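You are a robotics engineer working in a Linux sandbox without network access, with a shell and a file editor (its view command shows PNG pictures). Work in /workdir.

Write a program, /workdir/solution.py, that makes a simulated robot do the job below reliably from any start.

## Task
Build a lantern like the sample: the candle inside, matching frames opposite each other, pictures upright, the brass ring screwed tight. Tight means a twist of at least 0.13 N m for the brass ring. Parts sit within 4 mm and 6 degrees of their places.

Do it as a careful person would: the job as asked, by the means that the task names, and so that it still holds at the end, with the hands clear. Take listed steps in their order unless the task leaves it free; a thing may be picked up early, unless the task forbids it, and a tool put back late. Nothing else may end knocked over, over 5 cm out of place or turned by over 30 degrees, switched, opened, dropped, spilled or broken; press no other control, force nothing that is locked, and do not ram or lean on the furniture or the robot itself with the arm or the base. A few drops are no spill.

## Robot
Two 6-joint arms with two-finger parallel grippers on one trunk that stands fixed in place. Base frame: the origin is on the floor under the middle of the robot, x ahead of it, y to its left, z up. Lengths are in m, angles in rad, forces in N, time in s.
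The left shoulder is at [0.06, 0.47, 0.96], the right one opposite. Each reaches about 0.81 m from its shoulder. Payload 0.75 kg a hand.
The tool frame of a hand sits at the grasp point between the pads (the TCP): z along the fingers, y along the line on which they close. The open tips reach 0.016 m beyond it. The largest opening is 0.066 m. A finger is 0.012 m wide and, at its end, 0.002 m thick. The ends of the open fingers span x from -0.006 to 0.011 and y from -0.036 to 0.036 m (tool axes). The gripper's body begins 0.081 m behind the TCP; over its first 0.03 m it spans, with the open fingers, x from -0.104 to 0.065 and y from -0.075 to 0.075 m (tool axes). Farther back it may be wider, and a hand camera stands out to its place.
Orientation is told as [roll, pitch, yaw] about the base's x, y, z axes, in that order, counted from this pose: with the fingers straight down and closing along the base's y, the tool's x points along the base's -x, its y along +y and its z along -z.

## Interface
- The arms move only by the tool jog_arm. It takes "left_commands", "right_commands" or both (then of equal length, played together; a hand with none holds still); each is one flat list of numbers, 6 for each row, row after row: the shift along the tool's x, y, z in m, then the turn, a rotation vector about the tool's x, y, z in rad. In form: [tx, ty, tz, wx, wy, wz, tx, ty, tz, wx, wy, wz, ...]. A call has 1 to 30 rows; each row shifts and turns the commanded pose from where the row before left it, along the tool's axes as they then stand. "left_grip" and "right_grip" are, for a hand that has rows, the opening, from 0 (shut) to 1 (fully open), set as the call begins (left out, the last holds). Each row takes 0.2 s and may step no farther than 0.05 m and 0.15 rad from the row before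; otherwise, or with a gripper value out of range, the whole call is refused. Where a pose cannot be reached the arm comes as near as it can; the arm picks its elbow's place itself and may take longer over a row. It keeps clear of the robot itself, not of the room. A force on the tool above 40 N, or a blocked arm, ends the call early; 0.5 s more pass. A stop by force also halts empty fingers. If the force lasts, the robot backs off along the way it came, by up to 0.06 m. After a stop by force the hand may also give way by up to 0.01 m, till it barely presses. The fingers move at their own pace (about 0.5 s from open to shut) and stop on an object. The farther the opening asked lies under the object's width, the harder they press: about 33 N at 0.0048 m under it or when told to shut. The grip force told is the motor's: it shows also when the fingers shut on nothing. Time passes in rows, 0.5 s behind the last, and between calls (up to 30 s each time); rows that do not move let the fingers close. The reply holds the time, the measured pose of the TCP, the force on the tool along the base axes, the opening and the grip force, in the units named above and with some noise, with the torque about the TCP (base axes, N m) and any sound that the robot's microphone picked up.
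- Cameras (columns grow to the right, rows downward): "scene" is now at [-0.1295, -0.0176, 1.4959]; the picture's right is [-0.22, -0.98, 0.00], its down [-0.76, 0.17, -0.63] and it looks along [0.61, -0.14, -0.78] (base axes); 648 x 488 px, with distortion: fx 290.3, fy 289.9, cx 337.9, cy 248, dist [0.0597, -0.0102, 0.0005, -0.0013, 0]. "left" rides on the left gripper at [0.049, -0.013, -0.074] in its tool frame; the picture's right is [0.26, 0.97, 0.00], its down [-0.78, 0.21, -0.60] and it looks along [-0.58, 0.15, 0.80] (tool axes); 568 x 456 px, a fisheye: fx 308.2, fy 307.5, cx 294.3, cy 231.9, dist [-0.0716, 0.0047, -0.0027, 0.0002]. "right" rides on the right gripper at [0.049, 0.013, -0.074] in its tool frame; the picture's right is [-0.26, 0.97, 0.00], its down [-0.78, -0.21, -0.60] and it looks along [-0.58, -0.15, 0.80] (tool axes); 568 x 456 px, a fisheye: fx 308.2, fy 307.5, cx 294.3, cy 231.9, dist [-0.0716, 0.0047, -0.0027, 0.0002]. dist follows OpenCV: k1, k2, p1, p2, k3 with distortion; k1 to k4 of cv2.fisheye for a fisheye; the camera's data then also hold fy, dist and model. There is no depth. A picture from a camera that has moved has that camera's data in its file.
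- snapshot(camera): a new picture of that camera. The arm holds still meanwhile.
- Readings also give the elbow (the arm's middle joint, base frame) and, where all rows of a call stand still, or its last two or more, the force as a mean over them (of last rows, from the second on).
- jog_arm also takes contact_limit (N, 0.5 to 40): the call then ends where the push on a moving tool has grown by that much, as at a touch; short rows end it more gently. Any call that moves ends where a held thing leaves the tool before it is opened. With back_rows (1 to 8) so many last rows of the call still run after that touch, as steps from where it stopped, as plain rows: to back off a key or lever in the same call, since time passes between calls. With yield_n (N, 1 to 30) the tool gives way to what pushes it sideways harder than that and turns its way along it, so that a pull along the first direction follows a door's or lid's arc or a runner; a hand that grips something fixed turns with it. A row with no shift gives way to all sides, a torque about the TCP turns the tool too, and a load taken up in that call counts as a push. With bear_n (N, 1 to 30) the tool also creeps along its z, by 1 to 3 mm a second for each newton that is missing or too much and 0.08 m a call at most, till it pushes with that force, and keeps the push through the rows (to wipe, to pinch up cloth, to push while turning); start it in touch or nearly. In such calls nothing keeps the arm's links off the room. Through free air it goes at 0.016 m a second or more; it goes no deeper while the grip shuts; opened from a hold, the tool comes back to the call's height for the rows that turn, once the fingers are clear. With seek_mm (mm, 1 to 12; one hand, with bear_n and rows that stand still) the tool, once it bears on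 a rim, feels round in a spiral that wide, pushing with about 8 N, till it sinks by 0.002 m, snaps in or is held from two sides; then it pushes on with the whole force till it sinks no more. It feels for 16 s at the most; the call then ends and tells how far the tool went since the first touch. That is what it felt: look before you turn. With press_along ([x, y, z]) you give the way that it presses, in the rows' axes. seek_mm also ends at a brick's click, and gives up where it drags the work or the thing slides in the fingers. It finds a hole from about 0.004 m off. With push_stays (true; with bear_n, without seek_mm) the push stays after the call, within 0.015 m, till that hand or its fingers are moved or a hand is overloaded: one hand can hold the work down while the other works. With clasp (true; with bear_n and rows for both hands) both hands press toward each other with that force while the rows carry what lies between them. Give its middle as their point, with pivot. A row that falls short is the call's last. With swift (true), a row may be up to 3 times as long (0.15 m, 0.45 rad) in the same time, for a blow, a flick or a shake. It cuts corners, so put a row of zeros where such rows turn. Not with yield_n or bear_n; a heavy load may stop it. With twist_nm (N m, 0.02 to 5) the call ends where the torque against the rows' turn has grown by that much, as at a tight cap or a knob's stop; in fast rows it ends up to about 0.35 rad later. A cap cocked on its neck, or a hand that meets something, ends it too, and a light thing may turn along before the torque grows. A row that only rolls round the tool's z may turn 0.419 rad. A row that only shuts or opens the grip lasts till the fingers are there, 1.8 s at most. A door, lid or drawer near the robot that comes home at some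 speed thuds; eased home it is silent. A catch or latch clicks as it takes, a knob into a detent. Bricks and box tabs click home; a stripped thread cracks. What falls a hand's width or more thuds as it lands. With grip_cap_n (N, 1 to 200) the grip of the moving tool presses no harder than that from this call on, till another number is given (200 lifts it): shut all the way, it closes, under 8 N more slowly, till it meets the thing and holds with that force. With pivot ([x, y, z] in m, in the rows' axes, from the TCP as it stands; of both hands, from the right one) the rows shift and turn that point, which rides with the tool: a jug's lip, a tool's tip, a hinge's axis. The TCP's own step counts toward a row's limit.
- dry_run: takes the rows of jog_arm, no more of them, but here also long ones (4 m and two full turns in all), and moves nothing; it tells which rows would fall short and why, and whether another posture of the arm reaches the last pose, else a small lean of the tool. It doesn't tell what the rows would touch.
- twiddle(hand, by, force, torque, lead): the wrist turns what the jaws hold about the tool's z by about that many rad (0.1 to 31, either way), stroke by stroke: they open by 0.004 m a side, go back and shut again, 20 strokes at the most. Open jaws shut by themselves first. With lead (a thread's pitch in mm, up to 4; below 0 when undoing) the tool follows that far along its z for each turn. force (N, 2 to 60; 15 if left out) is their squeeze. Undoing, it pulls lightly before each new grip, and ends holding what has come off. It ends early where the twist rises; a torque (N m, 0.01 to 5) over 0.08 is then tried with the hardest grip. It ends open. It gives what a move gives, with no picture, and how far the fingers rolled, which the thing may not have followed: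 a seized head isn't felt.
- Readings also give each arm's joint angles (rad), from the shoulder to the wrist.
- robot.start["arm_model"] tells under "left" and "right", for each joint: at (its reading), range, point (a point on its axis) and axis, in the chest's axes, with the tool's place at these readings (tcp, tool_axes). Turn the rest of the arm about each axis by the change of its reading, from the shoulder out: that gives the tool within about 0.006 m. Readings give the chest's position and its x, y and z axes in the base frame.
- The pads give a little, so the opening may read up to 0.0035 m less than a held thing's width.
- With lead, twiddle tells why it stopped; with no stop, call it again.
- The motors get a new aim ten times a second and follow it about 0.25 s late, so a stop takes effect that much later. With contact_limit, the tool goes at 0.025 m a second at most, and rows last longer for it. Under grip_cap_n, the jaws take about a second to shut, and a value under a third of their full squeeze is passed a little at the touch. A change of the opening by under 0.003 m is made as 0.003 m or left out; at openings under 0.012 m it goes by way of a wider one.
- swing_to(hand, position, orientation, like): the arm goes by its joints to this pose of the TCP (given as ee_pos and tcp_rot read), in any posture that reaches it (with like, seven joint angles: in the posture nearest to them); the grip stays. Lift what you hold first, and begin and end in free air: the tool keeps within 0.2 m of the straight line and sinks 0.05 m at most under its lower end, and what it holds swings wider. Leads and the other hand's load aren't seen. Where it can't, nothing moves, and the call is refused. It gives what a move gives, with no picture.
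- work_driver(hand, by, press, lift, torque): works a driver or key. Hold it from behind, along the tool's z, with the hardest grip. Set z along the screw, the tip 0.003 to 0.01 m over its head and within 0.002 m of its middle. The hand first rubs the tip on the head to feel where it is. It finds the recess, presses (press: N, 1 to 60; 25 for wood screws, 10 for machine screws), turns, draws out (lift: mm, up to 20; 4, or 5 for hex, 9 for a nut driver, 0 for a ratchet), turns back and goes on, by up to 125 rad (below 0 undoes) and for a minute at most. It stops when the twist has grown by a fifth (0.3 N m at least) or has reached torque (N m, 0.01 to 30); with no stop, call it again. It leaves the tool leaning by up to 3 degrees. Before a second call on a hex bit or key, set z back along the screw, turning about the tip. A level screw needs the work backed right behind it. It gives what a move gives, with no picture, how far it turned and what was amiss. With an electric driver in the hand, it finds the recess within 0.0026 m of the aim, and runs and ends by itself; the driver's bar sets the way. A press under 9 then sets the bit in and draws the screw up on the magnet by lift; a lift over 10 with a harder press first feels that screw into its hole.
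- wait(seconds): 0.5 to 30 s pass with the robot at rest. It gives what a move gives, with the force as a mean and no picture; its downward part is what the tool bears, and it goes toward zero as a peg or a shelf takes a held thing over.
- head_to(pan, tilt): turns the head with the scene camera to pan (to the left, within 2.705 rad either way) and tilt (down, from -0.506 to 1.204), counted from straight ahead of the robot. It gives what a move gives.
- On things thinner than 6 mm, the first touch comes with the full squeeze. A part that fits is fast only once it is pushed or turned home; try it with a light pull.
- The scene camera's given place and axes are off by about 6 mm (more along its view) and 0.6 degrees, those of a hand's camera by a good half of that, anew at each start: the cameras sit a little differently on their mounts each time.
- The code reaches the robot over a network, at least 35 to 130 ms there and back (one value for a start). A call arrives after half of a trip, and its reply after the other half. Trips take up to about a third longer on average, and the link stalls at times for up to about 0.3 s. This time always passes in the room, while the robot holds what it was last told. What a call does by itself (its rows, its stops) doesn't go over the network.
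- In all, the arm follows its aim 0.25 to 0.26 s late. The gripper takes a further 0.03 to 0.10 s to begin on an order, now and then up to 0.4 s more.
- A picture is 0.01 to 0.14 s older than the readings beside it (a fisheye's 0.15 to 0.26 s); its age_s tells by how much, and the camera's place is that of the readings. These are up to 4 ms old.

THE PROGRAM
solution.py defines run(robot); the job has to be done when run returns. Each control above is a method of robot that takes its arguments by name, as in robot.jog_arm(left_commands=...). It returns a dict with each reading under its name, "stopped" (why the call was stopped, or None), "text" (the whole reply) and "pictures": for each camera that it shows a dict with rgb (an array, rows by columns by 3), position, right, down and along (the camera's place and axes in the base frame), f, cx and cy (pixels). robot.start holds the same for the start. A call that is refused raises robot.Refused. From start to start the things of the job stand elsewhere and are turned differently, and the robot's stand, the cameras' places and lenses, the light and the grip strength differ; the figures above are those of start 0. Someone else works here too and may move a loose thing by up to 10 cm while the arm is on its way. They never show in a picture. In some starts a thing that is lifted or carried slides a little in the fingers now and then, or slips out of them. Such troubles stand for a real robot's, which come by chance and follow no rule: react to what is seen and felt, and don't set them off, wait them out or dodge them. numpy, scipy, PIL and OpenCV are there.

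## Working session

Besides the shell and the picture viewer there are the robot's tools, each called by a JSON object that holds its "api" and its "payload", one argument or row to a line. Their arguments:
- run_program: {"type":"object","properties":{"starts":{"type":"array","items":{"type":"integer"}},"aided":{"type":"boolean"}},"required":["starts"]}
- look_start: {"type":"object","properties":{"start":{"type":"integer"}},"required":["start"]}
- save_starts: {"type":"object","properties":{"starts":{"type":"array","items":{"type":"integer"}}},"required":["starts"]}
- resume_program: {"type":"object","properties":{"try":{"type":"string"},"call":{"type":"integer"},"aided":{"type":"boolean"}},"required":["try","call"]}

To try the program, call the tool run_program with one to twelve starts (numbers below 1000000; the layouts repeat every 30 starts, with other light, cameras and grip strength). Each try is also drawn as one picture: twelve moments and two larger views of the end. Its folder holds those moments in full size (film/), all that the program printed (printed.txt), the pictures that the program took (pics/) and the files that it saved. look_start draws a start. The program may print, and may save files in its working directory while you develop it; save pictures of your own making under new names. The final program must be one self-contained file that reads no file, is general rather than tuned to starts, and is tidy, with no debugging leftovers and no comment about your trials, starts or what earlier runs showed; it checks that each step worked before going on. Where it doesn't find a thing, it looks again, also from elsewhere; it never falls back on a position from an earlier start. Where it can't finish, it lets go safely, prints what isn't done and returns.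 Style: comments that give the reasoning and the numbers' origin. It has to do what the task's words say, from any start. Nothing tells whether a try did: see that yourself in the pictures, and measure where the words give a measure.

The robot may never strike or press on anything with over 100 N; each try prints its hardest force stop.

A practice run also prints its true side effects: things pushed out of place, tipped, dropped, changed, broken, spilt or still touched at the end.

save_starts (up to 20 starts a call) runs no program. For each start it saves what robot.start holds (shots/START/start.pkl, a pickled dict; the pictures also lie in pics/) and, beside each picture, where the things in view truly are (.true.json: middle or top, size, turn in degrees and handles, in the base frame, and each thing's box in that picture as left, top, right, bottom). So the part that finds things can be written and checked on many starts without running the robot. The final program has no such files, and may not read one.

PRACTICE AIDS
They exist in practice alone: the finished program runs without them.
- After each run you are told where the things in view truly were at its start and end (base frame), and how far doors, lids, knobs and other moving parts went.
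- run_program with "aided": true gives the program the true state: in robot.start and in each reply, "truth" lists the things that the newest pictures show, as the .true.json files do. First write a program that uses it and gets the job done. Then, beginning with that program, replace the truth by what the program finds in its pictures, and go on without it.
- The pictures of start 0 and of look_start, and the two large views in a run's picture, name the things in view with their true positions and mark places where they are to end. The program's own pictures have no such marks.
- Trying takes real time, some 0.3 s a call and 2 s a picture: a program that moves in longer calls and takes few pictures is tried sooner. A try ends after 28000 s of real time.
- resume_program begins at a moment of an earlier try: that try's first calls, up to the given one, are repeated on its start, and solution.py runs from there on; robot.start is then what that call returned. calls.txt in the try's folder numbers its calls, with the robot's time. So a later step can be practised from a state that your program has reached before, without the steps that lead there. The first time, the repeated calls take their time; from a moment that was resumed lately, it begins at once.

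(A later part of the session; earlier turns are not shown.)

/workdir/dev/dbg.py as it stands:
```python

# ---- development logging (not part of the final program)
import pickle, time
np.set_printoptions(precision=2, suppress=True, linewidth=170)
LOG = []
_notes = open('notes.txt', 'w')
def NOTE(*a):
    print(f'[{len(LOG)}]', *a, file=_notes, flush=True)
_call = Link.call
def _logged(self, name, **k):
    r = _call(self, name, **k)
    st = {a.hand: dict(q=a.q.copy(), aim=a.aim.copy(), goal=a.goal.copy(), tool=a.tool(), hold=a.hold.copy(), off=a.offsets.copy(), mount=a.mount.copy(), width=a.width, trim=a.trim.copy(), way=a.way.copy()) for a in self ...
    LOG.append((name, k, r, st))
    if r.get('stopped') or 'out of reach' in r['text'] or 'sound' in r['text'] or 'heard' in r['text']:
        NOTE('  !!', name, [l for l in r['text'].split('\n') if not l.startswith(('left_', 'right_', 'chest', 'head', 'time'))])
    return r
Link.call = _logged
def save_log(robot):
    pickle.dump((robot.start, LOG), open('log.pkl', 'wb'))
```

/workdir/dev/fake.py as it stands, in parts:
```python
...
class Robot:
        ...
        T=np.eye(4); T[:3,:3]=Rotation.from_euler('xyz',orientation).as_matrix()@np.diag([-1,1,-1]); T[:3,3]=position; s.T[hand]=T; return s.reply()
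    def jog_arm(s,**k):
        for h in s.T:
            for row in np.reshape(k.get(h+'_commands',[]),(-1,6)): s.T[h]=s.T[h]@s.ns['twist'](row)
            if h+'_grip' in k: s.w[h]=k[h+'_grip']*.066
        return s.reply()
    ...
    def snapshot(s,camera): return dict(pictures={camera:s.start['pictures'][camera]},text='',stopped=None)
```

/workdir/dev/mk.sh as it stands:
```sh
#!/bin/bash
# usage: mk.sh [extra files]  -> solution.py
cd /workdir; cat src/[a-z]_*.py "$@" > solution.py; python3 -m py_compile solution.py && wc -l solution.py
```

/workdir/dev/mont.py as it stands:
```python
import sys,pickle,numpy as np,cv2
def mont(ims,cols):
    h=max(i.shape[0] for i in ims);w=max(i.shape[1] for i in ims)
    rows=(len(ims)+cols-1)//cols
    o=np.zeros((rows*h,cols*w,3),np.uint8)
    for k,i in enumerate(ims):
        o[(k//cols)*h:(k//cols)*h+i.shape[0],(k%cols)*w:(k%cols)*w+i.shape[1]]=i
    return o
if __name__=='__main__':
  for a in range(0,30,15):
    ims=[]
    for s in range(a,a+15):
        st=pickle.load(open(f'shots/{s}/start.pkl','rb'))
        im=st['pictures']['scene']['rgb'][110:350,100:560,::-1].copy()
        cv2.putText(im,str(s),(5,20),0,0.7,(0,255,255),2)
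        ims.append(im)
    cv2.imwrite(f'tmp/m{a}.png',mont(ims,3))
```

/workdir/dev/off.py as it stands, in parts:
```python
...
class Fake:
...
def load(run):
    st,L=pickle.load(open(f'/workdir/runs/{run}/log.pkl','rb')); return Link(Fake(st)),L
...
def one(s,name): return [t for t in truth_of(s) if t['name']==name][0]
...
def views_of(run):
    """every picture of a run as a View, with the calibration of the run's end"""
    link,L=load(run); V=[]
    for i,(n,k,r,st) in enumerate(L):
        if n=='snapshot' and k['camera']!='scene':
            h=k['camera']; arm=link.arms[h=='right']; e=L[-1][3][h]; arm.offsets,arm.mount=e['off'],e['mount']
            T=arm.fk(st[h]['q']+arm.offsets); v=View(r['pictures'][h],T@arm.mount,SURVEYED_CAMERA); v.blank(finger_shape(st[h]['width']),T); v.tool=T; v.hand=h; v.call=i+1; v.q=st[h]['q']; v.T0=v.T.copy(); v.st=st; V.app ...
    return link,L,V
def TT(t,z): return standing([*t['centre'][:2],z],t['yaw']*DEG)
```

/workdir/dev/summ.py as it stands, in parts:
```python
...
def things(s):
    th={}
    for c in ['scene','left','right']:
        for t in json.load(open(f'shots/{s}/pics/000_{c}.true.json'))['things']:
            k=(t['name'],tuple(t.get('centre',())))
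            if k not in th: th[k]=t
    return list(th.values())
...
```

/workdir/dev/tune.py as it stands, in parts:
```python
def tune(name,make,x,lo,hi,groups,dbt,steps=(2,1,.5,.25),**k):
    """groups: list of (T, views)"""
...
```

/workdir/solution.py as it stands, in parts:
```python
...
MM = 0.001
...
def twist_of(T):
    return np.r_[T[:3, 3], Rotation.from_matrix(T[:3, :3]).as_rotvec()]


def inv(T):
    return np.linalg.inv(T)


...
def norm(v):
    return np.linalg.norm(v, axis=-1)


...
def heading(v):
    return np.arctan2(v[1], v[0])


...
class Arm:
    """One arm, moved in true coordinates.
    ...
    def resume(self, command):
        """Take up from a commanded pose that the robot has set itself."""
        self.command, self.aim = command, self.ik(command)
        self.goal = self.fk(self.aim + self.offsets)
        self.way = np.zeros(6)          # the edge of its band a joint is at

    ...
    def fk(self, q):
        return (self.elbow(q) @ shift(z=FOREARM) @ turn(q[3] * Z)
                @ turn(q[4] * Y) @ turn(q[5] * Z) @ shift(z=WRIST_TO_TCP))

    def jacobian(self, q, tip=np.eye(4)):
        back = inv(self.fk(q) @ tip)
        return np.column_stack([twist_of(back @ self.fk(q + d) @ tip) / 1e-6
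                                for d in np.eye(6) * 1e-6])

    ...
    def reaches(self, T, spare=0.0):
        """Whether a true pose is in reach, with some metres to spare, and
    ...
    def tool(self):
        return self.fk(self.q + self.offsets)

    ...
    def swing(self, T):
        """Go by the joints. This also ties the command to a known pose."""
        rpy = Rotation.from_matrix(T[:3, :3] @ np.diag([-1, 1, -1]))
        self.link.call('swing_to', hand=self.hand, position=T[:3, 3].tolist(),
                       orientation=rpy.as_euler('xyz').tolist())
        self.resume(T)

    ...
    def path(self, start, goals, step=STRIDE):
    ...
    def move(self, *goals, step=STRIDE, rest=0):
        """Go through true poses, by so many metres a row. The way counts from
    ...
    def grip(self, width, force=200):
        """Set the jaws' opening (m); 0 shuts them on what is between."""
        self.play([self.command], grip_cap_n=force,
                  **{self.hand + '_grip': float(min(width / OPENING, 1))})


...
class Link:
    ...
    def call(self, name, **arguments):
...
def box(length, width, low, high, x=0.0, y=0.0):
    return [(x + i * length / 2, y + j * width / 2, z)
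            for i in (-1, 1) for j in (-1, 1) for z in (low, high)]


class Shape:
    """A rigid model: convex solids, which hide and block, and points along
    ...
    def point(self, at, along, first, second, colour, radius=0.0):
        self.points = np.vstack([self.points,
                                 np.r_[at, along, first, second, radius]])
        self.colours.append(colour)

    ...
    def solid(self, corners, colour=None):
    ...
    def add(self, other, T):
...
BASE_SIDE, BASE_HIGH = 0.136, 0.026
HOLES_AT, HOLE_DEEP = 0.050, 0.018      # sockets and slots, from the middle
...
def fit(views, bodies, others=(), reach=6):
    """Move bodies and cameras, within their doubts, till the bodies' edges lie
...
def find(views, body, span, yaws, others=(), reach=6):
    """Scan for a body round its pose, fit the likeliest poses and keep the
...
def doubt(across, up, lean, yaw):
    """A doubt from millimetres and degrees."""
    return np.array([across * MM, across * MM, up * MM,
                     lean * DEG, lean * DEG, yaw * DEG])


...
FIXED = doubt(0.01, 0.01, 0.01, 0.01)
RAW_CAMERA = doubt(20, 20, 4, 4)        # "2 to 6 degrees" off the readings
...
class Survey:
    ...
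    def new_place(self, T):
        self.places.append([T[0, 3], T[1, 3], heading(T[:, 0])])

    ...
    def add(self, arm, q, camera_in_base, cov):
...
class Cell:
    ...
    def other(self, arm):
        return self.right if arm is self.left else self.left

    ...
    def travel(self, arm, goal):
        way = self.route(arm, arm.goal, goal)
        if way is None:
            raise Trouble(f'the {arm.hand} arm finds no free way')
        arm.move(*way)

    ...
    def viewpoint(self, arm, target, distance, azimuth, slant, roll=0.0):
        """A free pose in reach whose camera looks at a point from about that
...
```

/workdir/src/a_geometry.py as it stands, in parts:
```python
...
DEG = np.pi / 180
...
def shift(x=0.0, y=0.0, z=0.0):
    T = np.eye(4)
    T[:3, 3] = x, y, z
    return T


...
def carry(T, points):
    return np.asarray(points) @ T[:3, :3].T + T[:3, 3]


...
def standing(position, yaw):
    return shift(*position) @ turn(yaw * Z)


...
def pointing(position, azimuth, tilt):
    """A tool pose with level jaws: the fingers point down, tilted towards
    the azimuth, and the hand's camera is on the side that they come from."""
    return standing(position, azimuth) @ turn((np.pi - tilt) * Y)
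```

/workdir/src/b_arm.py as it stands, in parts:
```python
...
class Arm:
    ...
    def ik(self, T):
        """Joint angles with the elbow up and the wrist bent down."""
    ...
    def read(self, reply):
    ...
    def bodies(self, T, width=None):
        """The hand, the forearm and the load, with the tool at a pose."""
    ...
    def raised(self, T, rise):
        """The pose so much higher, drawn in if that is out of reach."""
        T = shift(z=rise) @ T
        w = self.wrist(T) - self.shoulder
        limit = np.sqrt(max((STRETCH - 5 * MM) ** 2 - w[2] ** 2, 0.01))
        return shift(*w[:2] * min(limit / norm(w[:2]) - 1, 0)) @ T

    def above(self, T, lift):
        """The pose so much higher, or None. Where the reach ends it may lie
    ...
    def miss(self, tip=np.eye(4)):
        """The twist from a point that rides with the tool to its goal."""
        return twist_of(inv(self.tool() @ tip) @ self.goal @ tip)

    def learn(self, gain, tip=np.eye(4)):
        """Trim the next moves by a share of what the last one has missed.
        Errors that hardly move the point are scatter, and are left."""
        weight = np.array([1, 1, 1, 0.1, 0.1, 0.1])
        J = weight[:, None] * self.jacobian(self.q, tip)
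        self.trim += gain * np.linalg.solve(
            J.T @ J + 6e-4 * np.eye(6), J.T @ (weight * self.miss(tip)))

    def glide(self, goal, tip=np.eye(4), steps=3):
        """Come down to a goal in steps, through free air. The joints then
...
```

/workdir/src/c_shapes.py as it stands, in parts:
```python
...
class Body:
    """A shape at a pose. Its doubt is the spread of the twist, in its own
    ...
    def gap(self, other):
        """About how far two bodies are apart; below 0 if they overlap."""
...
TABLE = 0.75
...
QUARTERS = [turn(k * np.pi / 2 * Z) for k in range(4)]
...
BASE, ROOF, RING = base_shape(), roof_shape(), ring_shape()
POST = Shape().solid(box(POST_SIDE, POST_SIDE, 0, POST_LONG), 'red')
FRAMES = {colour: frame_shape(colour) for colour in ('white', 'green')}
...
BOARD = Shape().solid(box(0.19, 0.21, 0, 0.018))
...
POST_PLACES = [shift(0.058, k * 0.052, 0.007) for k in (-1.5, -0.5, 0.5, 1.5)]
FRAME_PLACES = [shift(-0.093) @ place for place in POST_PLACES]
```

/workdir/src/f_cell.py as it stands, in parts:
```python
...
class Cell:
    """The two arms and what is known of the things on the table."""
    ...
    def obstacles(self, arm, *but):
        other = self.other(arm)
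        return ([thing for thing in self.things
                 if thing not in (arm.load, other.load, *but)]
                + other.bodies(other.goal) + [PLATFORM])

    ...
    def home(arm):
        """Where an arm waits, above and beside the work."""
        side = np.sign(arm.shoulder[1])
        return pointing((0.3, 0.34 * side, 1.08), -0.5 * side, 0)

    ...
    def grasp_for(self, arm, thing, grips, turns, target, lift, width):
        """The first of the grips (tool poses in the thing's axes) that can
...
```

```bash
cd /workdir; cat > tmp/t.py <<'E'
exec(open('/workdir/dev/off.py').read())
def tilts(point,az=(0,)): return [pointing(point,a,t*DEG) for t in (0,10,15,20,25,30,35,40,45,50,-10,-20,-30,-40) for a in az]
def tl(g): return round(np.arctan2(g[0,2]*np.sign(-g[0,0]),-g[2,2])/DEG)
for s in (0,2,3,4,6,7,10,11,12,17,20,21,22):
  line=f'{s:2d}'
  for yaw in (0,):
    c=Cell(Fake(pickle.load(open(f'shots/{s}/start.pkl','rb')))); l,r=c.left,c.right
    for a in (l,r): a.goal=c.home(a)
    B=TT(one(s,'slotted board'),TABLE); roof=Body('roof',ROOF,TT(one(s,'lantern roof'),.756))
    base=Body('base',BASE,TT(one(s,'lantern base'),TABLE)); board=Body('board',BOARD,B)
    posts=[Body('post',POST,B@p) for p in POST_PLACES]; frames=[Body('frame',FRAMES['white'],B@p) for p in FRAME_PLACES]
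    c.things=[base,roof,board]+posts+frames
    front=carry(B,BOARD.dots)[:,0].min(); base.T=standing((front+.04,B[1,3]-.25,TABLE),(yaw-90)*DEG)
    while base.gap(board)>.01: base.T=shift(0,.002)@base.T
    out=[]; D=base.T
    def plan(*a):
        o=[]; T=a[3]
        for arm in (l,r):
            try: g,st,en=c.grasp_for(arm,*a); o.append(tl(g)); T=en
            except Trouble: o.append(99)
        out.append('%3d/%-3d'%tuple(o)); return T
    for p,q in zip(posts,(0,3,1,2)): p.T=plan(p,tilts((0,0,.104)),QUARTERS,D@QUARTERS[q]@shift(.05,.05,.008),.04,.04)
    out.append('|')
    for p,q in zip(frames,(3,1,0,2)): p.T=plan(p,tilts((0,0,.102)),QUARTERS[::2],D@QUARTERS[q]@shift(0,.05,.008),.125,.034)
  print(line,*out)
E
time python3 tmp/t.py
```

```text
 0  30/25   10/40    0/99   10/99  |  35/99    0/99   20/99   10/99 
 2  15/10   10/10    0/20    0/30  |  25/35    0/45   10/99    0/99 
 3  35/0    25/0    10/0    10/10  |  99/15   10/20   25/25   15/35 
 4  45/10   20/20   15/30   20/45  |  99/45   10/99   30/99   15/99 
 6  20/99    0/99    0/99   10/99  |  10/99    0/99   10/99    0/99 
 7  30/25   15/40    0/99   10/99  |  40/99    0/99   20/99   10/99 
10  15/50    0/99    0/99    0/99  |  10/99    0/99   10/99    0/99 
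11  10/25    0/35    0/99    0/99  |  10/99    0/99   10/99    0/99 
12  35/25   15/35   10/50   15/99  |  40/99    0/99   25/99   10/99 
17  10/10    0/15    0/30    0/45  |  15/35    0/45   10/99    0/99 
20  40/35   15/50   10/99   20/99  |  40/99    0/99   25/99   10/99 
21  20/0    10/10    0/20    0/30  |  35/30    0/35   10/99    0/99 
22  25/50   10/99    0/99   10/99  |  20/99    0/99   15/99    0/99 
real	0m1.450s
user	0m1.533s
sys	0m0.078s
```

```bash
cd /workdir
cat > src/g_job.py <<'E'

# ------------------------------------------------------------------ the job
TRAY_FLOOR = 0.756
LOOSE = doubt(10, 3, 0.7, 8)    # a thing at rest, as one arm sees it
IN_HAND = doubt(3, 3, 3, 3)
OTHER_CAMERA = doubt(4, 4, 0.7, 0.7)
SURE = 0.5                      # true fits have support over 0.65, false 0.3
SMALL_TURNS = np.array([-6, 0, 6]) * DEG
# Distance, azimuth, slant and roll of the pictures that calibrate an arm.
SURVEY_VIEWS = [(0.25, 0, 10, 0), (0.22, 35, 35, 0), (0.22, -35, 35, 0),
                (0.25, 0, 45, 0), (0.22, 0, 20, 70), (0.22, 0, 20, -70)]


def tilted(point, azimuths=(0,)):
    """Grips at a point, from the upright one to those that reach farther."""
    return [pointing(point, azimuth, tilt * DEG) for azimuth in azimuths
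            for tilt in (0, 10, 15, 20, 25, 30, 35, 40, 45, -20, -30, -40)]


class Job(Cell):

    def rest(self, *but):
        return [thing for thing in self.things if thing not in but]

    def look_at(self, arm, point, distance, azimuth=0, slant=20, roll=0,
                camera_doubt=FIXED):
        """Take a View of a point. Angles are in degrees, the azimuth counted
        from the way out from the shoulder."""
        self.travel(arm, self.viewpoint(
            arm, point, distance, heading(point - arm.shoulder) + azimuth * DEG,
            slant * DEG, roll * DEG))
        return self.snapshot(arm, camera_doubt)

    def first_sight(self, arm):
        base = self.base
        view = self.look_at(arm, base.T[:3, 3], 0.38, camera_doubt=RAW_CAMERA)
        base.doubt = FIXED
        cov = find([view], base, 0.16, np.arange(0, 90, 6) * DEG)
        NOTE('first', base.support, base.seen, base.T[:3, 3])
        if not self.survey.places:
            self.survey.new_place(base.T)
        base.T = min((base.T @ quarter for quarter in QUARTERS), key=lambda T:
                     norm(twist_of(inv(self.survey.base()) @ T)[3:]))
        self.survey.add(arm, arm.q, inv(base.T) @ view.T, cov[6:, 6:])
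        base.T = self.survey.base()

    def calibrate(self, arm):
        base = self.base
        self.first_sight(arm)
        for place in SURVEY_VIEWS:
            view = self.look_at(arm, carry(base.T, BASE_HIGH * Z), *place,
                                RAW_CAMERA)
            cov = find([view], base, 0.04, SMALL_TURNS)
            NOTE('calib', round(base.support, 2), base.seen)
            self.survey.add(arm, arm.q, inv(base.T) @ view.T, cov[6:, 6:])
            base.T = self.survey.base()

    def find_rack(self):
        arm = self.left
        parts = ([Body('post', POST, T) for T in POST_PLACES]
                 + [Body(colour + ' frame', FRAMES[colour], T) for colour, T in
                    zip(['white'] * 2 + ['green'] * 2, FRAME_PLACES)])
        rack = Body('rack', Shape(), standing(self.base.T[:3, 3] + 0.24 * Y,
                                              -np.pi / 2), LOOSE)
        for part in parts:
            rack.shape.add(part.shape, part.T)
        view = self.look_at(arm, rack.T[:3, 3] + 0.06 * Z, 0.33)
        find([view], rack, 0.08, np.arange(-16, 17, 4) * DEG)
        NOTE('rack', rack.support, rack.seen, rack.T[:3, 3])
        for part in parts:
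            part.T = rack.T @ part.T
        self.board = Body('board', BOARD, rack.T)
        self.posts, self.frames = parts[:4], parts[4:]
        self.things += parts + [self.board]

    def measure(self, arm, thing, thing_doubt=LOOSE, span=0.012):
        thing.doubt = thing_doubt
        view = self.snapshot(arm, FIXED)
        was = thing.T
        find([view], thing, span, SMALL_TURNS, self.rest(thing))
        NOTE('measure', thing.name, round(thing.support, 2), thing.seen,
             twist_of(inv(was) @ thing.T) * 1e3)

    def take(self, arm, thing, grip, opening, lift):
        """Come down on a thing with open jaws, and shut them on it."""
        arm.grip(opening)
        self.travel(arm, arm.above(thing.T @ grip, lift))
        self.measure(arm, thing)
        arm.glide(thing.T @ grip)
        NOTE('take miss', arm.miss() * 1e3)
        arm.grip(0)
        arm.load, arm.hold = thing, inv(arm.tool()) @ thing.T
        NOTE('width', arm.width, arm.squeeze)

    def release(self, arm, opening, lift):
        thing = arm.load
        thing.T = arm.tool() @ arm.hold
        arm.grip(opening)
        arm.load = None
        arm.move(arm.above(arm.goal, lift), step=0.012)

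    def bring_base(self):
        arm, base = self.right, self.base
        front = carry(self.board.T, BOARD.dots)[:, 0].min()
        spot = Body('spot', BASE, standing(
            (front + 0.04, self.board.T[1, 3] - 0.25, TABLE), 0))
        while spot.gap(self.board) > 0.012:
            spot.T = shift(y=2 * MM) @ spot.T
        grips = sorted(tilted((0, 0.031, 0.034), (0, np.pi)),
                       key=lambda T: T[2, 2])
        grip, base.T, end = self.grasp_for(arm, base, grips, QUARTERS, spot.T,
                                           0.06, 0.032)
        self.take(arm, base, grip, 0.032, 0.06)
        end = min((end @ quarter for quarter in QUARTERS if arm.reaches(end @ quarter @ grip, 8 * MM)), key=lambda T: norm(twist_of(inv(base.T) @ T)[3:]))
        arm.move(shift(z=3 * MM) @ arm.goal, shift(z=3 * MM) @ end @ grip,
                 end @ grip, step=0.01)
        self.release(arm, 0.032, 0.06)
        self.measure(arm, base)
E
cat > dev/e8.py <<'E'
def rel(job,part,target):
    return twist_of(inv(job.base.T@target)@part.T)*1e3
def both(job,arm,part,target,tag):
    """two views; logs own-camera-only result too"""
    base=job.base; own=job.snapshot(arm,FIXED); obs=job.snapshot(job.other(arm),OTHER_CAMERA)
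    b0,p0=base.T,arm.tool()@arm.hold; rest=job.rest(base,part); base.doubt=LOOSE; part.doubt=IN_HAND
    part.T=p0; fit([own],[base,part],rest,reach=10); NOTE(tag,'own ',rel(job,part,target),round(base.support,2),base.seen,round(part.support,2),part.seen)
    b1,p1=base.T,part.T
    base.doubt=FIXED; fit([obs],[base],rest+[part],reach=10); base.doubt=LOOSE
    fit([own,obs],[base,part],rest,reach=5); NOTE(tag,'both',rel(job,part,target),round(base.support,2),base.seen,round(part.support,2),part.seen,'hold',twist_of(inv(p0)@part.T)*1e3)
    arm.hold=inv(arm.tool())@part.T
def insert(job,arm,part,target,mode):
    base=job.base
    goal=lambda h,dx=0,dy=0: base.T@target@shift(dx,dy,HOLE_DEEP+h)@inv(arm.hold)
    foot=lambda: twist_of(inv(base.T@target@shift(z=HOLE_DEEP))@arm.tool()@arm.hold)*1e3
    job.travel(arm,goal(.035)); arm.move(goal(.022),step=.008); arm.learn(1,arm.hold)
    both(job,arm,part,target,'A')
    arm.glide(goal(.003),arm.hold); NOTE('hover',foot())
    both(job,arm,part,target,'B'); NOTE('hover',foot())
    if mode=='seek':
        down=(arm.tool()[:3,:3].T@-Z).tolist()
        r=job.link.call('jog_arm',**{arm.hand+'_commands':[0]*18},bear_n=6,seek_mm=4,press_along=down)
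        NOTE([l for l in r['text'].split('\n') if not l.startswith(('left_','right_','chest','head'))]); arm.resume(arm.fk(arm.q)); NOTE('after seek',foot())
    else:
        for k in range(8):
            arm.move(goal(-.003),step=.004,rest=1) if k==0 else arm.move(goal(-.003),rest=1)
            f=foot(); NOTE('try',k,f)
            if f[2]<-1.8: break
            J=np.array([1,1,1,.1,.1,.1])[:,None]*arm.jacobian(arm.q,arm.hold); m=arm.miss(arm.hold)*[1,1,0,.1,.1,.1]
            a=k*2.4; m[:2]+=np.array([np.cos(a),np.sin(a)])*.0002*k
            arm.trim+=np.linalg.solve(J.T@J+6e-4*np.eye(6),J.T@m)
        if f[2]<-1.8:
            for d in (.012,.020,.026): arm.move(goal(-d),step=.004,rest=1); NOTE('down',d,foot())
    job.release(arm,.034,.04)
    job.measure(arm,part,IN_HAND); NOTE('final',rel(job,part,target))
def run(robot):
    job=Job(robot); l,r=job.left,job.right
    try:
        for a in (l,r): a.swing(job.home(a))
        job.base=Body('base',BASE,standing((.42,-.04,TABLE),0))
        unknown=Body('unknown',Shape().solid(box(1,2,.7,.875,.7)),np.eye(4)); job.things=[unknown]
        for a in (r,l):
            job.calibrate(a)
            if a is l: job.find_rack()
            job.travel(a,job.home(a))
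        job.things.remove(unknown); job.things.append(job.base); base=job.base
        job.bring_base()
        base.T=min((base.T@q for q in QUARTERS),key=lambda T:abs(heading(T[:,0])))
        job.travel(r,job.viewpoint(r,carry(base.T,.05*Z),.3,55*DEG,50*DEG))
        for k,(part,q) in enumerate(zip(job.posts,(3,2,0,1))):
            target=QUARTERS[q]@shift(.05,.05,BASE_HIGH-HOLE_DEEP)
            grip,part.T,end=job.grasp_for(l,part,tilted((0,0,.104)),QUARTERS,base.T@target,.05,.04); target=inv(base.T)@end
            NOTE('=== post',k,'tilt',np.arccos(-grip[2,2])/DEG)
            job.take(l,part,grip,.04,.05)
            l.move(l.above(l.goal,.03),step=.006)
            insert(job,l,part,target,'seek' if k%2 else 'own')
    except Trouble as e: print('TROUBLE',e); NOTE('TROUBLE',e)
    finally: save_log(robot)
E
dev/mk.sh dev/dbg.py dev/e8.py; cat > dev/dry.py <<'E'
# dry run of solution.py on the kinematic fake, with vision replaced by the truth
import os,sys; sys.path.insert(0,'/workdir/dev'); os.chdir('/workdir/tmp')
exec(open('/workdir/dev/off.py').read()); import fake
for s in map(int,sys.argv[1:]):
    ns={}; exec(compile(open('/workdir/solution.py').read(),'solution.py','exec'),ns); seen=set()
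    def find_(views,body,*a,**k):
        n={'base':'lantern base','rack':'slotted board'}.get(body.name)
        if n and n not in seen: seen.add(n); body.T=TT(one(s,n),.75)
        body.support=1; body.seen=300; return np.eye(12)*1e-4
    ns['find']=find_; ns['fit']=lambda v,b,*a,**k: [find_(v,x) for x in b][0]
    ns['Arm'].band=lambda self,q:(np.zeros(6),np.zeros(6))
    t0=time.time(); R=fake.Robot(s,ns,None); ns['run'](R); print(s,'calls',R.n,round(time.time()-t0,1))
E
sed -i 's/    def jog_arm(s,\*\*k):/    def jog_arm(s,**k):/' dev/fake.py; python3 dev/dry.py 1 5 10; tail -3 tmp/notes.txt
```

```text
1231 solution.py
TROUBLE the left arm finds no free way
1 calls 54 1.2
TROUBLE the left arm finds no free way
5 calls 124 2.0
TROUBLE the left arm finds no free way
10 calls 92 1.5
[120] final [-0.04 -0.03 20.98 -0.1   0.13 -0.01]
[120] === post 2 tilt 0.0
[121] TROUBLE the left arm finds no free way
```

```bash
cd /workdir; cat >> dev/dbg.py <<'E'
_travel = Cell.travel
def _travel_logged(self, arm, goal):
    try: _travel(self, arm, goal)
    except Trouble:
        obs = self.obstacles(arm)
        def worst(T):
            g, a, b = min((b.gap(o), b.name, o.name) for b in arm.bodies(T) for o in obs); return f'{g*1e3:.0f}:{a}-{b}'
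        NOTE('no way', arm.hand, arm.goal[:3, 3], arm.ik(arm.goal), worst(arm.goal), '->', goal[:3, 3], arm.ik(goal), worst(goal))
        for z in max(arm.goal[2, 3], goal[2, 3]) + np.array([0, .06, .12]):
            way = [arm.raised(T, z - T[2, 3]) for T in (arm.goal, goal)]
            P = arm.path(arm.goal, way + [goal])
            NOTE('   ', P and [worst(T) for T in P][::2])
        raise
Cell.travel = _travel_logged
E
dev/mk.sh dev/dbg.py dev/e8.py; for s in 1 5; do python3 dev/dry.py $s; tail -6 tmp/notes.txt | cut -c1-400; done
```

```text
1245 solution.py
TROUBLE the left arm finds no free way
1 calls 54 1.1
[71] width 0.0 0.0
[72] no way left [0.27 0.12 0.89] [-1.04  0.29  1.77 -0.    1.09  0.42] 19:load-board -> [ 0.31 -0.05  0.91] [-1.12  0.99  0.45  0.    1.7  -1.12] 35:load-base
[72]     None
[72]     None
[72]     None
[72] TROUBLE the left arm finds no free way
TROUBLE the left arm finds no free way
5 calls 124 2.0
[159] width 0.0 0.0
[160] no way left [0.42 0.18 0.89] [-0.68  0.46  1.48  0.    1.19 -0.64] 19:load-board -> [0.23 0.11 0.92] [-1.12  0.21  1.79 -0.    1.14  0.45] 35:load-base
[160]     ['19:load-board', '43:load-board', '35:load-base', '29:load-post', '14:load-post', '8:load-post', '17:load-post', '35:load-base', '35:load-base', '35:load-base']
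[160]     ['19:load-board', '47:load-green frame', '47:hand-board', '43:hand-board', '34:load-post', '20:load-post', '11:load-post', '13:load-post', '26:load-post', '36:hand-hand', '14:hand-hand', '27:hand-hand']
[160]     ['19:load-board', '47:load-green frame', '47:load-green frame', '49:load-board', '45:load-board', '43:load-board', '44:hand-hand', '48:load-board', '54:load-board', '60:load-hand', '36:hand-hand', '28:hand-hand', '14:hand-hand', '23:hand-hand']
[160] TROUBLE the left arm finds no free way
```

```bash
cd /workdir; python3 - <<'E'
p='dev/e8.py'; s=open(p).read()
s=s.replace("job.travel(arm,goal(.035)); arm.move(goal(.022),step=.008); arm.learn(1,arm.hold)","job.travel(arm,arm.above(goal(-HOLE_DEEP),.05)); arm.move(goal(.02),step=.008); arm.learn(1,arm.hold)\n    o=job.other(arm); job.travel(o,job.viewpoint(o,carry(base.T@target,.04*Z),.26,55*DEG,55*DEG))")
s=s.replace("    job.release(arm,.034,.04)\n","    job.travel(o,job.home(o)); job.release(arm,.034,.05)\n")
s=s.replace("job.travel(r,job.viewpoint(r,carry(base.T,.05*Z),.3,55*DEG,50*DEG))","job.travel(r,job.home(r))")
open(p,'w').write(s)
E
dev/mk.sh dev/dbg.py dev/e8.py; python3 dev/dry.py 1 5 10 9
```

```text
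1246 solution.py
TROUBLE the right arm finds no place to look from
1 calls 82 1.4
5 calls 144 2.1
10 calls 144 2.1
9 calls 144 1.8
```

{"api": "run_program", "payload": {
  "starts": [5,9,10,11]
}}

```text
start 5: the program ran to its end; ended at 313 s after 189 calls; force stops 0; side effects: none; picture: runs/010_start5/film.png
truly, at the start (base frame, m): lantern base middle [0.353, 0.012, 0.763], turned 176.0 degrees; square post middle [0.268, 0.183, 0.815], turned -92.0 degrees; tree frame middle [0.271, 0.276, 0.814], turned -92.0 degrees; square post middle [0.32, 0.181, 0.815], turned -92.0 degrees; tree frame middle [0.323, 0.274, 0.814], turned -92.0 degrees; square post middle [0.372, 0.18, 0.815], turned -92.0 degrees; star frame middle [0.375, 0.273, 0.814], turned -92.0 degrees; square post middle [0.424, 0.178, 0.815], turned -92.0 degrees; star frame middle [0.427, 0.271, 0.814], turned -92.0 degrees; cream candle middle [0.359, -0.142, 0.786], turned -88.0 degrees; lantern roof middle [0.324, -0.269, 0.789], turned -88.0 degrees; brass ring middle [0.263, -0.134, 0.764], turned 58.0 degrees; slotted board middle [0.348, 0.239, 0.759], turned -92.0 degrees; lantern parts tray middle [0.322, -0.229, 0.755], turned -88.0 degrees; masking tape scrap middle [0.493, 0.271, 0.752], turned -155.0 degrees; masking tape scrap middle [0.476, -0.268, 0.751], turned 131.0 degrees
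truly, at the end (base frame, m): lantern base middle [0.281, 0.059, 0.763], turned 177.0 degrees; square post middle [0.329, 0.006, 0.822], turned -94.0 degrees; tree frame middle [0.271, 0.276, 0.814], turned -92.0 degrees; square post middle [0.229, 0.012, 0.822], turned -93.0 degrees; tree frame middle [0.323, 0.274, 0.814], turned -92.0 degrees; square post middle [0.334, 0.106, 0.822], turned 177.0 degrees; star frame middle [0.375, 0.273, 0.814], turned -92.0 degrees; square post middle [0.234, 0.111, 0.822], turned 177.0 degrees; star frame middle [0.427, 0.271, 0.814], turned -92.0 degrees; cream candle middle [0.359, -0.142, 0.786], turned -88.0 degrees; lantern roof middle [0.324, -0.269, 0.789], turned -88.0 degrees; brass ring middle [0.263, -0.134, 0.764], turned 58.0 degrees; slotted board middle [0.348, 0.239, 0.759], turned -92.0 degrees; sample lantern middle [0.305, -0.486, 0.877], turned -78.0 degrees; masking tape scrap middle [0.493, 0.271, 0.752], turned -155.0 degrees; lantern parts tray middle [0.322, -0.229, 0.755], turned -88.0 degrees
truly, parts that move: bottom right frame tab turns from 0 (shut) to 100 (open) degrees: -0 at the start, -0 to -0 on the way, -0 at the end; lower right frame tab turns from 0 (shut) to 100 (open) degrees: -0 at the start, -0 to -0 on the way, -0 at the end; bottom left frame tab turns from 0 (shut) to 100 (open) degrees: 92 at the start, 92 to 92 on the way, 92 at the end

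start 9: the program ran to its end; ended at 132 s after 86 calls; force stops 0; side effects: lantern post0 is still touched; picture: runs/010_start9/film.png
truly, at the start (base frame, m): lantern base middle [0.362, -0.048, 0.763], turned 69.0 degrees; square post middle [0.249, 0.127, 0.815], turned -91.0 degrees; tree frame middle [0.251, 0.22, 0.814], turned -91.0 degrees; square post middle [0.301, 0.125, 0.815], turned -91.0 degrees; tree frame middle [0.303, 0.218, 0.814], turned -91.0 degrees; square post middle [0.353, 0.124, 0.815], turned -91.0 degrees; star frame middle [0.355, 0.217, 0.814], turned -91.0 degrees; square post middle [0.405, 0.123, 0.815], turned -91.0 degrees; star frame middle [0.407, 0.216, 0.814], turned -91.0 degrees; cream candle middle [0.384, -0.201, 0.786], turned -92.0 degrees; lantern roof middle [0.34, -0.325, 0.789], turned -92.0 degrees; brass ring middle [0.304, -0.198, 0.78], turned -92.0 degrees; slotted board middle [0.328, 0.183, 0.759], turned -91.0 degrees; masking tape scrap middle [0.493, 0.221, 0.752], turned -155.0 degrees; lantern parts tray middle [0.341, -0.285, 0.755], turned -92.0 degrees; masking tape scrap middle [0.476, -0.318, 0.751], turned 131.0 degrees
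truly, at the end (base frame, m): lantern base middle [0.263, 0.005, 0.771], turned 90.0 degrees; square post middle [0.314, -0.055, 0.844], turned -88.0 degrees; tree frame middle [0.319, 0.033, 0.842], turned -89.0 degrees; square post middle [0.373, -0.055, 0.836], turned -88.0 degrees; tree frame middle [0.37, 0.035, 0.835], turned -89.0 degrees; square post middle [0.424, -0.054, 0.829], turned -88.0 degrees; star frame middle [0.422, 0.036, 0.828], turned -89.0 degrees; square post middle [0.476, -0.053, 0.823], turned -88.0 degrees; star frame middle [0.473, 0.037, 0.821], turned -89.0 degrees; cream candle middle [0.384, -0.201, 0.786], turned -92.0 degrees; lantern roof middle [0.34, -0.325, 0.789], turned -92.0 degrees; brass ring middle [0.304, -0.198, 0.78], turned -92.0 degrees; slotted board middle [0.385, 0.0, 0.777], turned -89.0 degrees; lantern parts tray middle [0.341, -0.285, 0.755], turned -92.0 degrees; masking tape scrap middle [0.476, -0.318, 0.751], turned 131.0 degrees; masking tape scrap middle [0.493, 0.221, 0.752], turned -155.0 degrees
truly, parts that move: bottom right frame tab turns from 0 (shut) to 100 (open) degrees: -0 at the start, -0 to -0 on the way, -0 at the end; lower right frame tab turns from 0 (shut) to 100 (open) degrees: -0 at the start, -0 to -0 on the way, -0 at the end; bottom left frame tab turns from 0 (shut) to 100 (open) degrees: 92 at the start, 92 to 92 on the way, 92 at the end
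TROUBLE a pose is out of reach of the left arm

start 10: the program crashed; ended at 152 s after 95 calls; force stops 0; side effects: none; picture: runs/010_start10/film.png
truly, at the start (base frame, m): lantern base middle [0.491, -0.02, 0.763], turned -84.0 degrees; square post middle [0.386, 0.142, 0.815], turned -78.0 degrees; tree frame middle [0.367, 0.233, 0.814], turned -78.0 degrees; square post middle [0.436, 0.153, 0.815], turned -78.0 degrees; tree frame middle [0.417, 0.244, 0.814], turned -78.0 degrees; square post middle [0.487, 0.163, 0.815], turned -78.0 degrees; star frame middle [0.468, 0.254, 0.814], turned -78.0 degrees; square post middle [0.538, 0.174, 0.815], turned -78.0 degrees; star frame middle [0.519, 0.265, 0.814], turned -78.0 degrees; cream candle middle [0.481, -0.177, 0.786], turned -173.0 degrees; lantern roof middle [0.419, -0.298, 0.789], turned -91.0 degrees; brass ring middle [0.398, -0.168, 0.764], turned -133.0 degrees; slotted board middle [0.45, 0.215, 0.759], turned -78.0 degrees; lantern parts tray middle [0.42, -0.258, 0.755], turned -91.0 degrees; masking tape scrap middle [0.593, 0.271, 0.752], turned -155.0 degrees
truly, at the end (base frame, m): lantern base middle [0.375, 0.023, 0.763], turned -92.0 degrees; square post middle [0.424, -0.031, 0.822], turned -92.0 degrees; tree frame middle [0.36, 0.23, 0.814], turned -75.0 degrees; square post middle [0.434, 0.154, 0.815], turned -75.0 degrees; tree frame middle [0.41, 0.244, 0.814], turned -75.0 degrees; square post middle [0.484, 0.167, 0.815], turned -75.0 degrees; star frame middle [0.461, 0.257, 0.814], turned -75.0 degrees; star frame middle [0.511, 0.27, 0.814], turned -75.0 degrees; cream candle middle [0.481, -0.177, 0.786], turned -173.0 degrees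; lantern roof middle [0.419, -0.298, 0.789], turned -91.0 degrees; brass ring middle [0.398, -0.168, 0.764], turned -133.0 degrees; lantern parts tray middle [0.42, -0.258, 0.755], turned -91.0 degrees; bottom left frame tab middle [0.667, -0.028, 0.768], turned to 92.0 degrees (shut 0.0, open 100.0); slotted board middle [0.444, 0.216, 0.759], turned -75.0 degrees; masking tape scrap middle [0.576, -0.268, 0.751], turned 131.0 degrees; lower left frame tab middle [0.711, 0.035, 0.768], turned to 92.0 degrees (shut 0.0, open 100.0)
truly, parts that move: lower right frame tab turns from 0 (shut) to 100 (open) degrees: -0 at the start, -0 to -0 on the way, -0 at the end; bottom right frame tab turns from 0 (shut) to 100 (open) degrees: -0 at the start, -0 to -0 on the way, -0 at the end; bottom left frame tab turns from 0 (shut) to 100 (open) degrees: 92 at the start, 92 to 92 on the way, 92 at the end; lower left frame tab turns from 0 (shut) to 100 (open) degrees: 92 at the start, 92 to 92 on the way, 92 at the end
Traceback (most recent call last):
  File "solution.py", line 1244, in run
    insert(job,l,part,target,'seek' if k%2 else 'own')
    ~~~~~~^^^^^^^^^^^^^^^^^^^^^^^^^^^^^^^^^^^^^^^^^^^^
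  File "solution.py", line 1222, in insert
    job.travel(o,job.home(o)); job.release(arm,.034,.05)
                               ~~~~~~~~~~~^^^^^^^^^^^^^^
  File "solution.py", line 1136, in release
    arm.move(arm.above(arm.goal, lift), step=0.012)
    ~~~~~~~~^^^^^^^^^^^^^^^^^^^^^^^^^^^^^^^^^^^^^^^
  File "solution.py", line 307, in move
    poses = self.path(self.goal, goals, step)
  File "solution.py", line 298, in path
    leg = self.line(poses[-1], goal, step)
  File "solution.py", line 229, in line
    spin = twist_of(inv(start) @ goal)[3:]
                    ~~~~~~~~~~~^~~~~~
ValueError: matmul: Input operand 1 does not have enough dimensions (has 0, gufunc core with signature (n?,k),(k,m?)->(n?,m?) requires 1)

start 11: the program ran to its end; ended at 163 s after 106 calls; force stops 0; side effects: lantern post1 is still touched; lantern post1 does not stay where it was left; picture: runs/010_start11/film.png
truly, at the start (base frame, m): lantern base middle [0.381, -0.034, 0.763], turned 155.0 degrees; square post middle [0.327, 0.114, 0.815], turned -81.0 degrees; tree frame middle [0.313, 0.206, 0.814], turned -81.0 degrees; square post middle [0.378, 0.122, 0.815], turned -81.0 degrees; tree frame middle [0.364, 0.214, 0.814], turned -81.0 degrees; square post middle [0.43, 0.13, 0.815], turned -81.0 degrees; star frame middle [0.415, 0.222, 0.814], turned -81.0 degrees; square post middle [0.481, 0.138, 0.815], turned -81.0 degrees; star frame middle [0.467, 0.23, 0.814], turned -81.0 degrees; cream candle middle [0.392, -0.19, 0.786], turned 102.0 degrees; lantern roof middle [0.377, -0.329, 0.789], turned -89.0 degrees; brass ring middle [0.334, -0.205, 0.78], turned -89.0 degrees; lantern parts tray middle [0.376, -0.289, 0.755], turned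 -89.0 degrees; slotted board middle [0.395, 0.183, 0.759], turned -81.0 degrees; masking tape scrap middle [0.526, -0.318, 0.751], turned 131.0 degrees; masking tape scrap middle [0.543, 0.221, 0.752], turned -155.0 degrees
truly, at the end (base frame, m): lantern base middle [0.311, -0.012, 0.763], turned 177.0 degrees; square post middle [0.359, -0.065, 0.822], turned -93.0 degrees; tree frame middle [0.313, 0.206, 0.814], turned -81.0 degrees; square post middle [0.258, -0.062, 0.852], turned -93.0 degrees; tree frame middle [0.364, 0.214, 0.814], turned -81.0 degrees; square post middle [0.43, 0.13, 0.815], turned -81.0 degrees; star frame middle [0.415, 0.222, 0.814], turned -81.0 degrees; square post middle [0.481, 0.138, 0.815], turned -81.0 degrees; star frame middle [0.467, 0.23, 0.814], turned -81.0 degrees; cream candle middle [0.392, -0.19, 0.786], turned 102.0 degrees; lantern roof middle [0.377, -0.329, 0.789], turned -89.0 degrees; brass ring middle [0.334, -0.205, 0.78], turned -89.0 degrees; lantern parts tray middle [0.376, -0.289, 0.755], turned -89.0 degrees; slotted board middle [0.395, 0.183, 0.759], turned -81.0 degrees; sample lantern middle [0.39, -0.522, 0.877], turned -92.0 degrees; masking tape scrap middle [0.526, -0.318, 0.751], turned 131.0 degrees
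truly, parts that move: bottom right frame tab turns from 0 (shut) to 100 (open) degrees: -0 at the start, -0 to -0 on the way, -0 at the end; bottom left frame tab turns from 0 (shut) to 100 (open) degrees: 92 at the start, 92 to 92 on the way, 92 at the end; lower left frame tab turns from 0 (shut) to 100 (open) degrees: 92 at the start, 92 to 92 on the way, 92 at the end
TROUBLE the right arm finds no place to look from
```

```bash
cd /workdir; grep -v calib runs/010_start5/notes.txt | cut -c1-220; echo; grep -v calib runs/010_start9/notes.txt | cut -c1-220
```

```text
[5] first 0.8931816410777302 424 [0.34 0.02 0.75]
[27] first 1.0 448 [0.36 0.01 0.75]
[48] rack 0.7989376232664285 1068 [0.35 0.24 0.75]
[53] measure base 0.95 296 [-0.37 -0.26 -0.1  -2.09  2.99 -1.3 ]
[56] take miss [-0.61  0.05 -2.79  1.32 -4.49  2.41]
[57] width 0.0241 23.5
[62] measure base 0.98 302 [ -3.07  -0.77  -0.16  -7.12   0.66 -50.02]
[63] === post 0 tilt 0.0
[67] measure post 0.99 74 [-1.68 -1.2  -0.52 -5.1   7.04 19.93]
[70] take miss [ 0.24 -1.11  0.65  2.44  1.27 -1.68]
[71] width 0.0149 23.2
[79] A own  [  1.41  -1.11  37.86  10.55 -14.78 -12.99] 0.99 256 0.97 54
[79] A both [  1.33  -1.07  38.2    6.52 -13.59 -10.03] 0.94 707 0.86 113 hold [  0.24   1.75   2.76   9.81 -16.74 -10.94]
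[82] hover [ 0.18 -0.76  2.59  0.19  0.44  0.93]
[86] B own  [-0.68 -1.35 18.73  0.36 12.23  8.75] 0.99 248 0.89 52
[86] B both [-0.44 -1.07 18.09 -0.53 15.06 28.23] 0.94 674 0.86 117 hold [-0.72 -0.34 -1.32 -0.18 16.17 28.22]
[86] hover [-0.44 -1.07  0.09 -0.53 15.06 28.23]
[87] try 0 [ 0.22  0.29 -1.65 -4.1  -5.33 -1.56]
[88] try 1 [-0.33  0.34 -2.84  4.26  3.87 -3.43]
[89] down 0.012 [ -0.29  -0.37 -10.13   1.69   3.17  -2.55]
[90] down 0.02 [  2.25   1.36 -12.15   7.67  -5.94  -2.42]
[91] down 0.026 [  5.03   2.6  -12.21  12.68 -17.1   -1.7 ]
[96] measure post 0.99 72 [-3.65 -1.6  -2.56 -5.45  7.01 15.05]
[96] final [  1.68   0.71   3.13   7.76 -10.56  14.28]
[96] === post 1 tilt 0.0
[100] measure post 0.97 74 [-0.68 -0.7  -2.22 -3.48  4.03 17.44]
[103] take miss [ 0.84  0.27 -0.55 -7.52 -4.28  2.32]
[104] width 0.0149 23.1
[112] A own  [  0.49  -1.31  38.66  -3.45 -20.59   2.12] 0.98 326 0.98 53
[112] A both [  0.14  -1.46  39.7   -8.69 -23.06  -9.36] 0.85 742 0.92 111 hold [  0.74  -0.59   4.09  -0.45 -24.91  -8.71]
[115] hover [-0.14  1.12  3.8   1.9   4.78  2.9 ]
[119] B own  [-0.79  0.89 19.95  5.64 10.93  5.11] 0.99 315 0.95 53
[119] B both [-1.03  0.74 21.    1.61  8.5  -6.72] 0.84 711 0.94 119 hold [  0.23  -0.01   0.3    1.28   0.13 -11.35]
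[119] hover [-1.03  0.74  3.    1.61  8.5  -6.72]
[120] ['time_s: 193.5', "left joints allow a turn about the tool's z of: [2.618, -3.316]", 'the left tool went since the first touch: [-0.0032, 0.0026, -0.0042]']
[120] after seek [ -0.73  -2.75 -14.43   3.98  -7.4   -4.14]
[125] measure post 0.98 74 [ 0.6   1.2   1.4  -1.64  7.27 28.98]
[125] final [-0.05 -0.5   4.67  2.73 -1.59 24.8 ]
[125] === post 2 tilt 0.0
[129] measure post 0.92 76 [-1.81  0.12  1.25 -3.13  4.52 30.18]
[132] take miss [ 0.38  0.08  1.09  3.05 -4.53  0.98]
[133] width 0.0149 23.1
[141] A own  [ -0.16  -0.42  34.22   9.78 -11.44  15.82] 0.79 231 0.95 53
[141] A both [-0.34 -0.42 35.62  9.62 -9.44 10.75] 0.88 530 0.84 115 hold [  1.98  -0.45   0.61   2.78 -21.51  16.2 ]
[144] hover [ 0.71  0.05  3.82  2.32  0.73 -7.29]
[148] B own  [ -0.9   -1.01  20.16   1.92  17.06 -26.9 ] 0.78 222 0.95 53
[148] B both [ -0.62  -0.44  20.53  -0.19  17.9  -13.78] 0.87 511 0.85 121 hold [-0.91 -0.15 -0.48 -1.35 12.89 -4.41]
[148] hover [ -0.62  -0.44   2.53  -0.19  17.9  -13.78]
[149] try 0 [-0.05  0.45 -0.71 -0.65  1.64 -1.36]
[150] try 1 [ 0.06  0.43 -0.72  0.12  0.65 -1.49]
[151] try 2 [-0.14  0.31 -0.92  0.91 -0.27  0.55]
[152] try 3 [-0.51 -0.1  -2.31  1.85 -1.5   0.41]
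[153] down 0.012 [  0.15  -0.33 -10.94   2.07  -1.5    0.78]
[154] down 0.02 [  2.92   1.88 -11.15  11.31 -12.77   2.61]
[155] down 0.026 [  4.89   2.84 -11.44  14.62 -19.59   3.53]
[160] measure post 0.96 74 [-5.39 -2.49 -1.04 -9.81 30.7  22.41]
[160] final [ 0.23 -0.09  5.17  4.74  9.21 25.43]
[160] === post 3 tilt 0.0
[164] measure post 0.92 74 [-1.5  -0.04 -0.58 -4.59  8.02  9.59]
[167] take miss [ 0.18 -0.72 -0.27 -2.52 -0.16  4.46]
[168] width 0.0149 22.7
[176] A own  [  0.46   1.68  37.83   0.72 -19.14  30.7 ] 0.77 198 0.78 50
[176] A both [  0.08   1.41  39.05  -6.25 -21.87  11.79] 0.72 610 0.75 111 hold [  1.36   0.33   3.3   -0.08 -27.14  12.01]
[179] hover [-0.49  0.18  2.54 -1.75 -1.27  1.47]
[183] B own  [-1.09 -0.19 19.05 -2.87 20.86 34.27] 0.69 187 0.96 53
[183] B both [-1.32 -0.28 20.61 -3.03 16.2  14.86] 0.68 580 0.85 118 hold [ 0.13 -0.14  0.83 -3.61 -6.61 12.32]
[183] hover [-1.32 -0.28  2.61 -3.03 16.2  14.86]
[184] ['time_s: 303.7', "left joints allow a turn about the tool's z of: [2.443, -3.491]", 'the left tool went since the first touch: [-0.0012, 0.0041, -0.0039]']
[184] after seek [ -3.43  -1.36 -13.66  -0.93   7.24  16.68]
[189] measure post 0.95 74 [  1.62  -0.26   0.05  -4.67  25.69 -25.11]
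[189] final [-1.74 -0.89  4.27 -3.89 32.75 -9.44]

[5] first 0.9949365724566545 444 [ 0.37 -0.05  0.75]
[27] first 0.9951669275484221 429 [ 0.35 -0.07  0.75]
[48] rack 0.7986642203795598 950 [0.32 0.18 0.75]
[53] measure base 0.94 309 [-0.75  0.01 -0.17 -4.66  0.25  0.48]
[56] take miss [-0.18 -0.13 -0.89  2.8  -3.16 -1.22]
[57] width 0.0237 30.3
[62] measure base 0.94 311 [ -2.11  -0.24  -0.3   -3.42  -0.29 -15.21]
[63] === post 0 tilt 0.0
[67] measure post 0.94 76 [-0.9  -0.83  3.19 -3.41 10.76 70.76]
[70] take miss [ 0.55 -0.06 -0.1  -2.45 -3.65  1.06]
[71] width 0.0149 29.9
[79] A own  [ 2.16 -7.46 35.97  2.03 -5.16 -2.82] 0.55 243 0.12 56
[79] A both [  1.37 -10.71  37.07 -14.72 -23.   -28.82] 0.6 714 0.24 111 hold [  0.16  -6.34   0.09 -19.49 -23.13 -25.71]
[82] hover [  4.02   2.55  11.6   10.29 -19.71   3.05]
[86] B own  [  15.52   -5.69   30.81   44.59 -162.25   26.84] 0.55 236 0.91 60
[86] B both [  15.53   -3.96   35.07   50.61 -145.44   57.37] 0.54 759 0.87 120 hold [  10.08   -2.87   10.4   -23.85 -151.83   83.15]
[86] hover [  15.53   -3.96   17.07   50.61 -145.44   57.37]
[86] TROUBLE a pose is out of reach of the left arm
```

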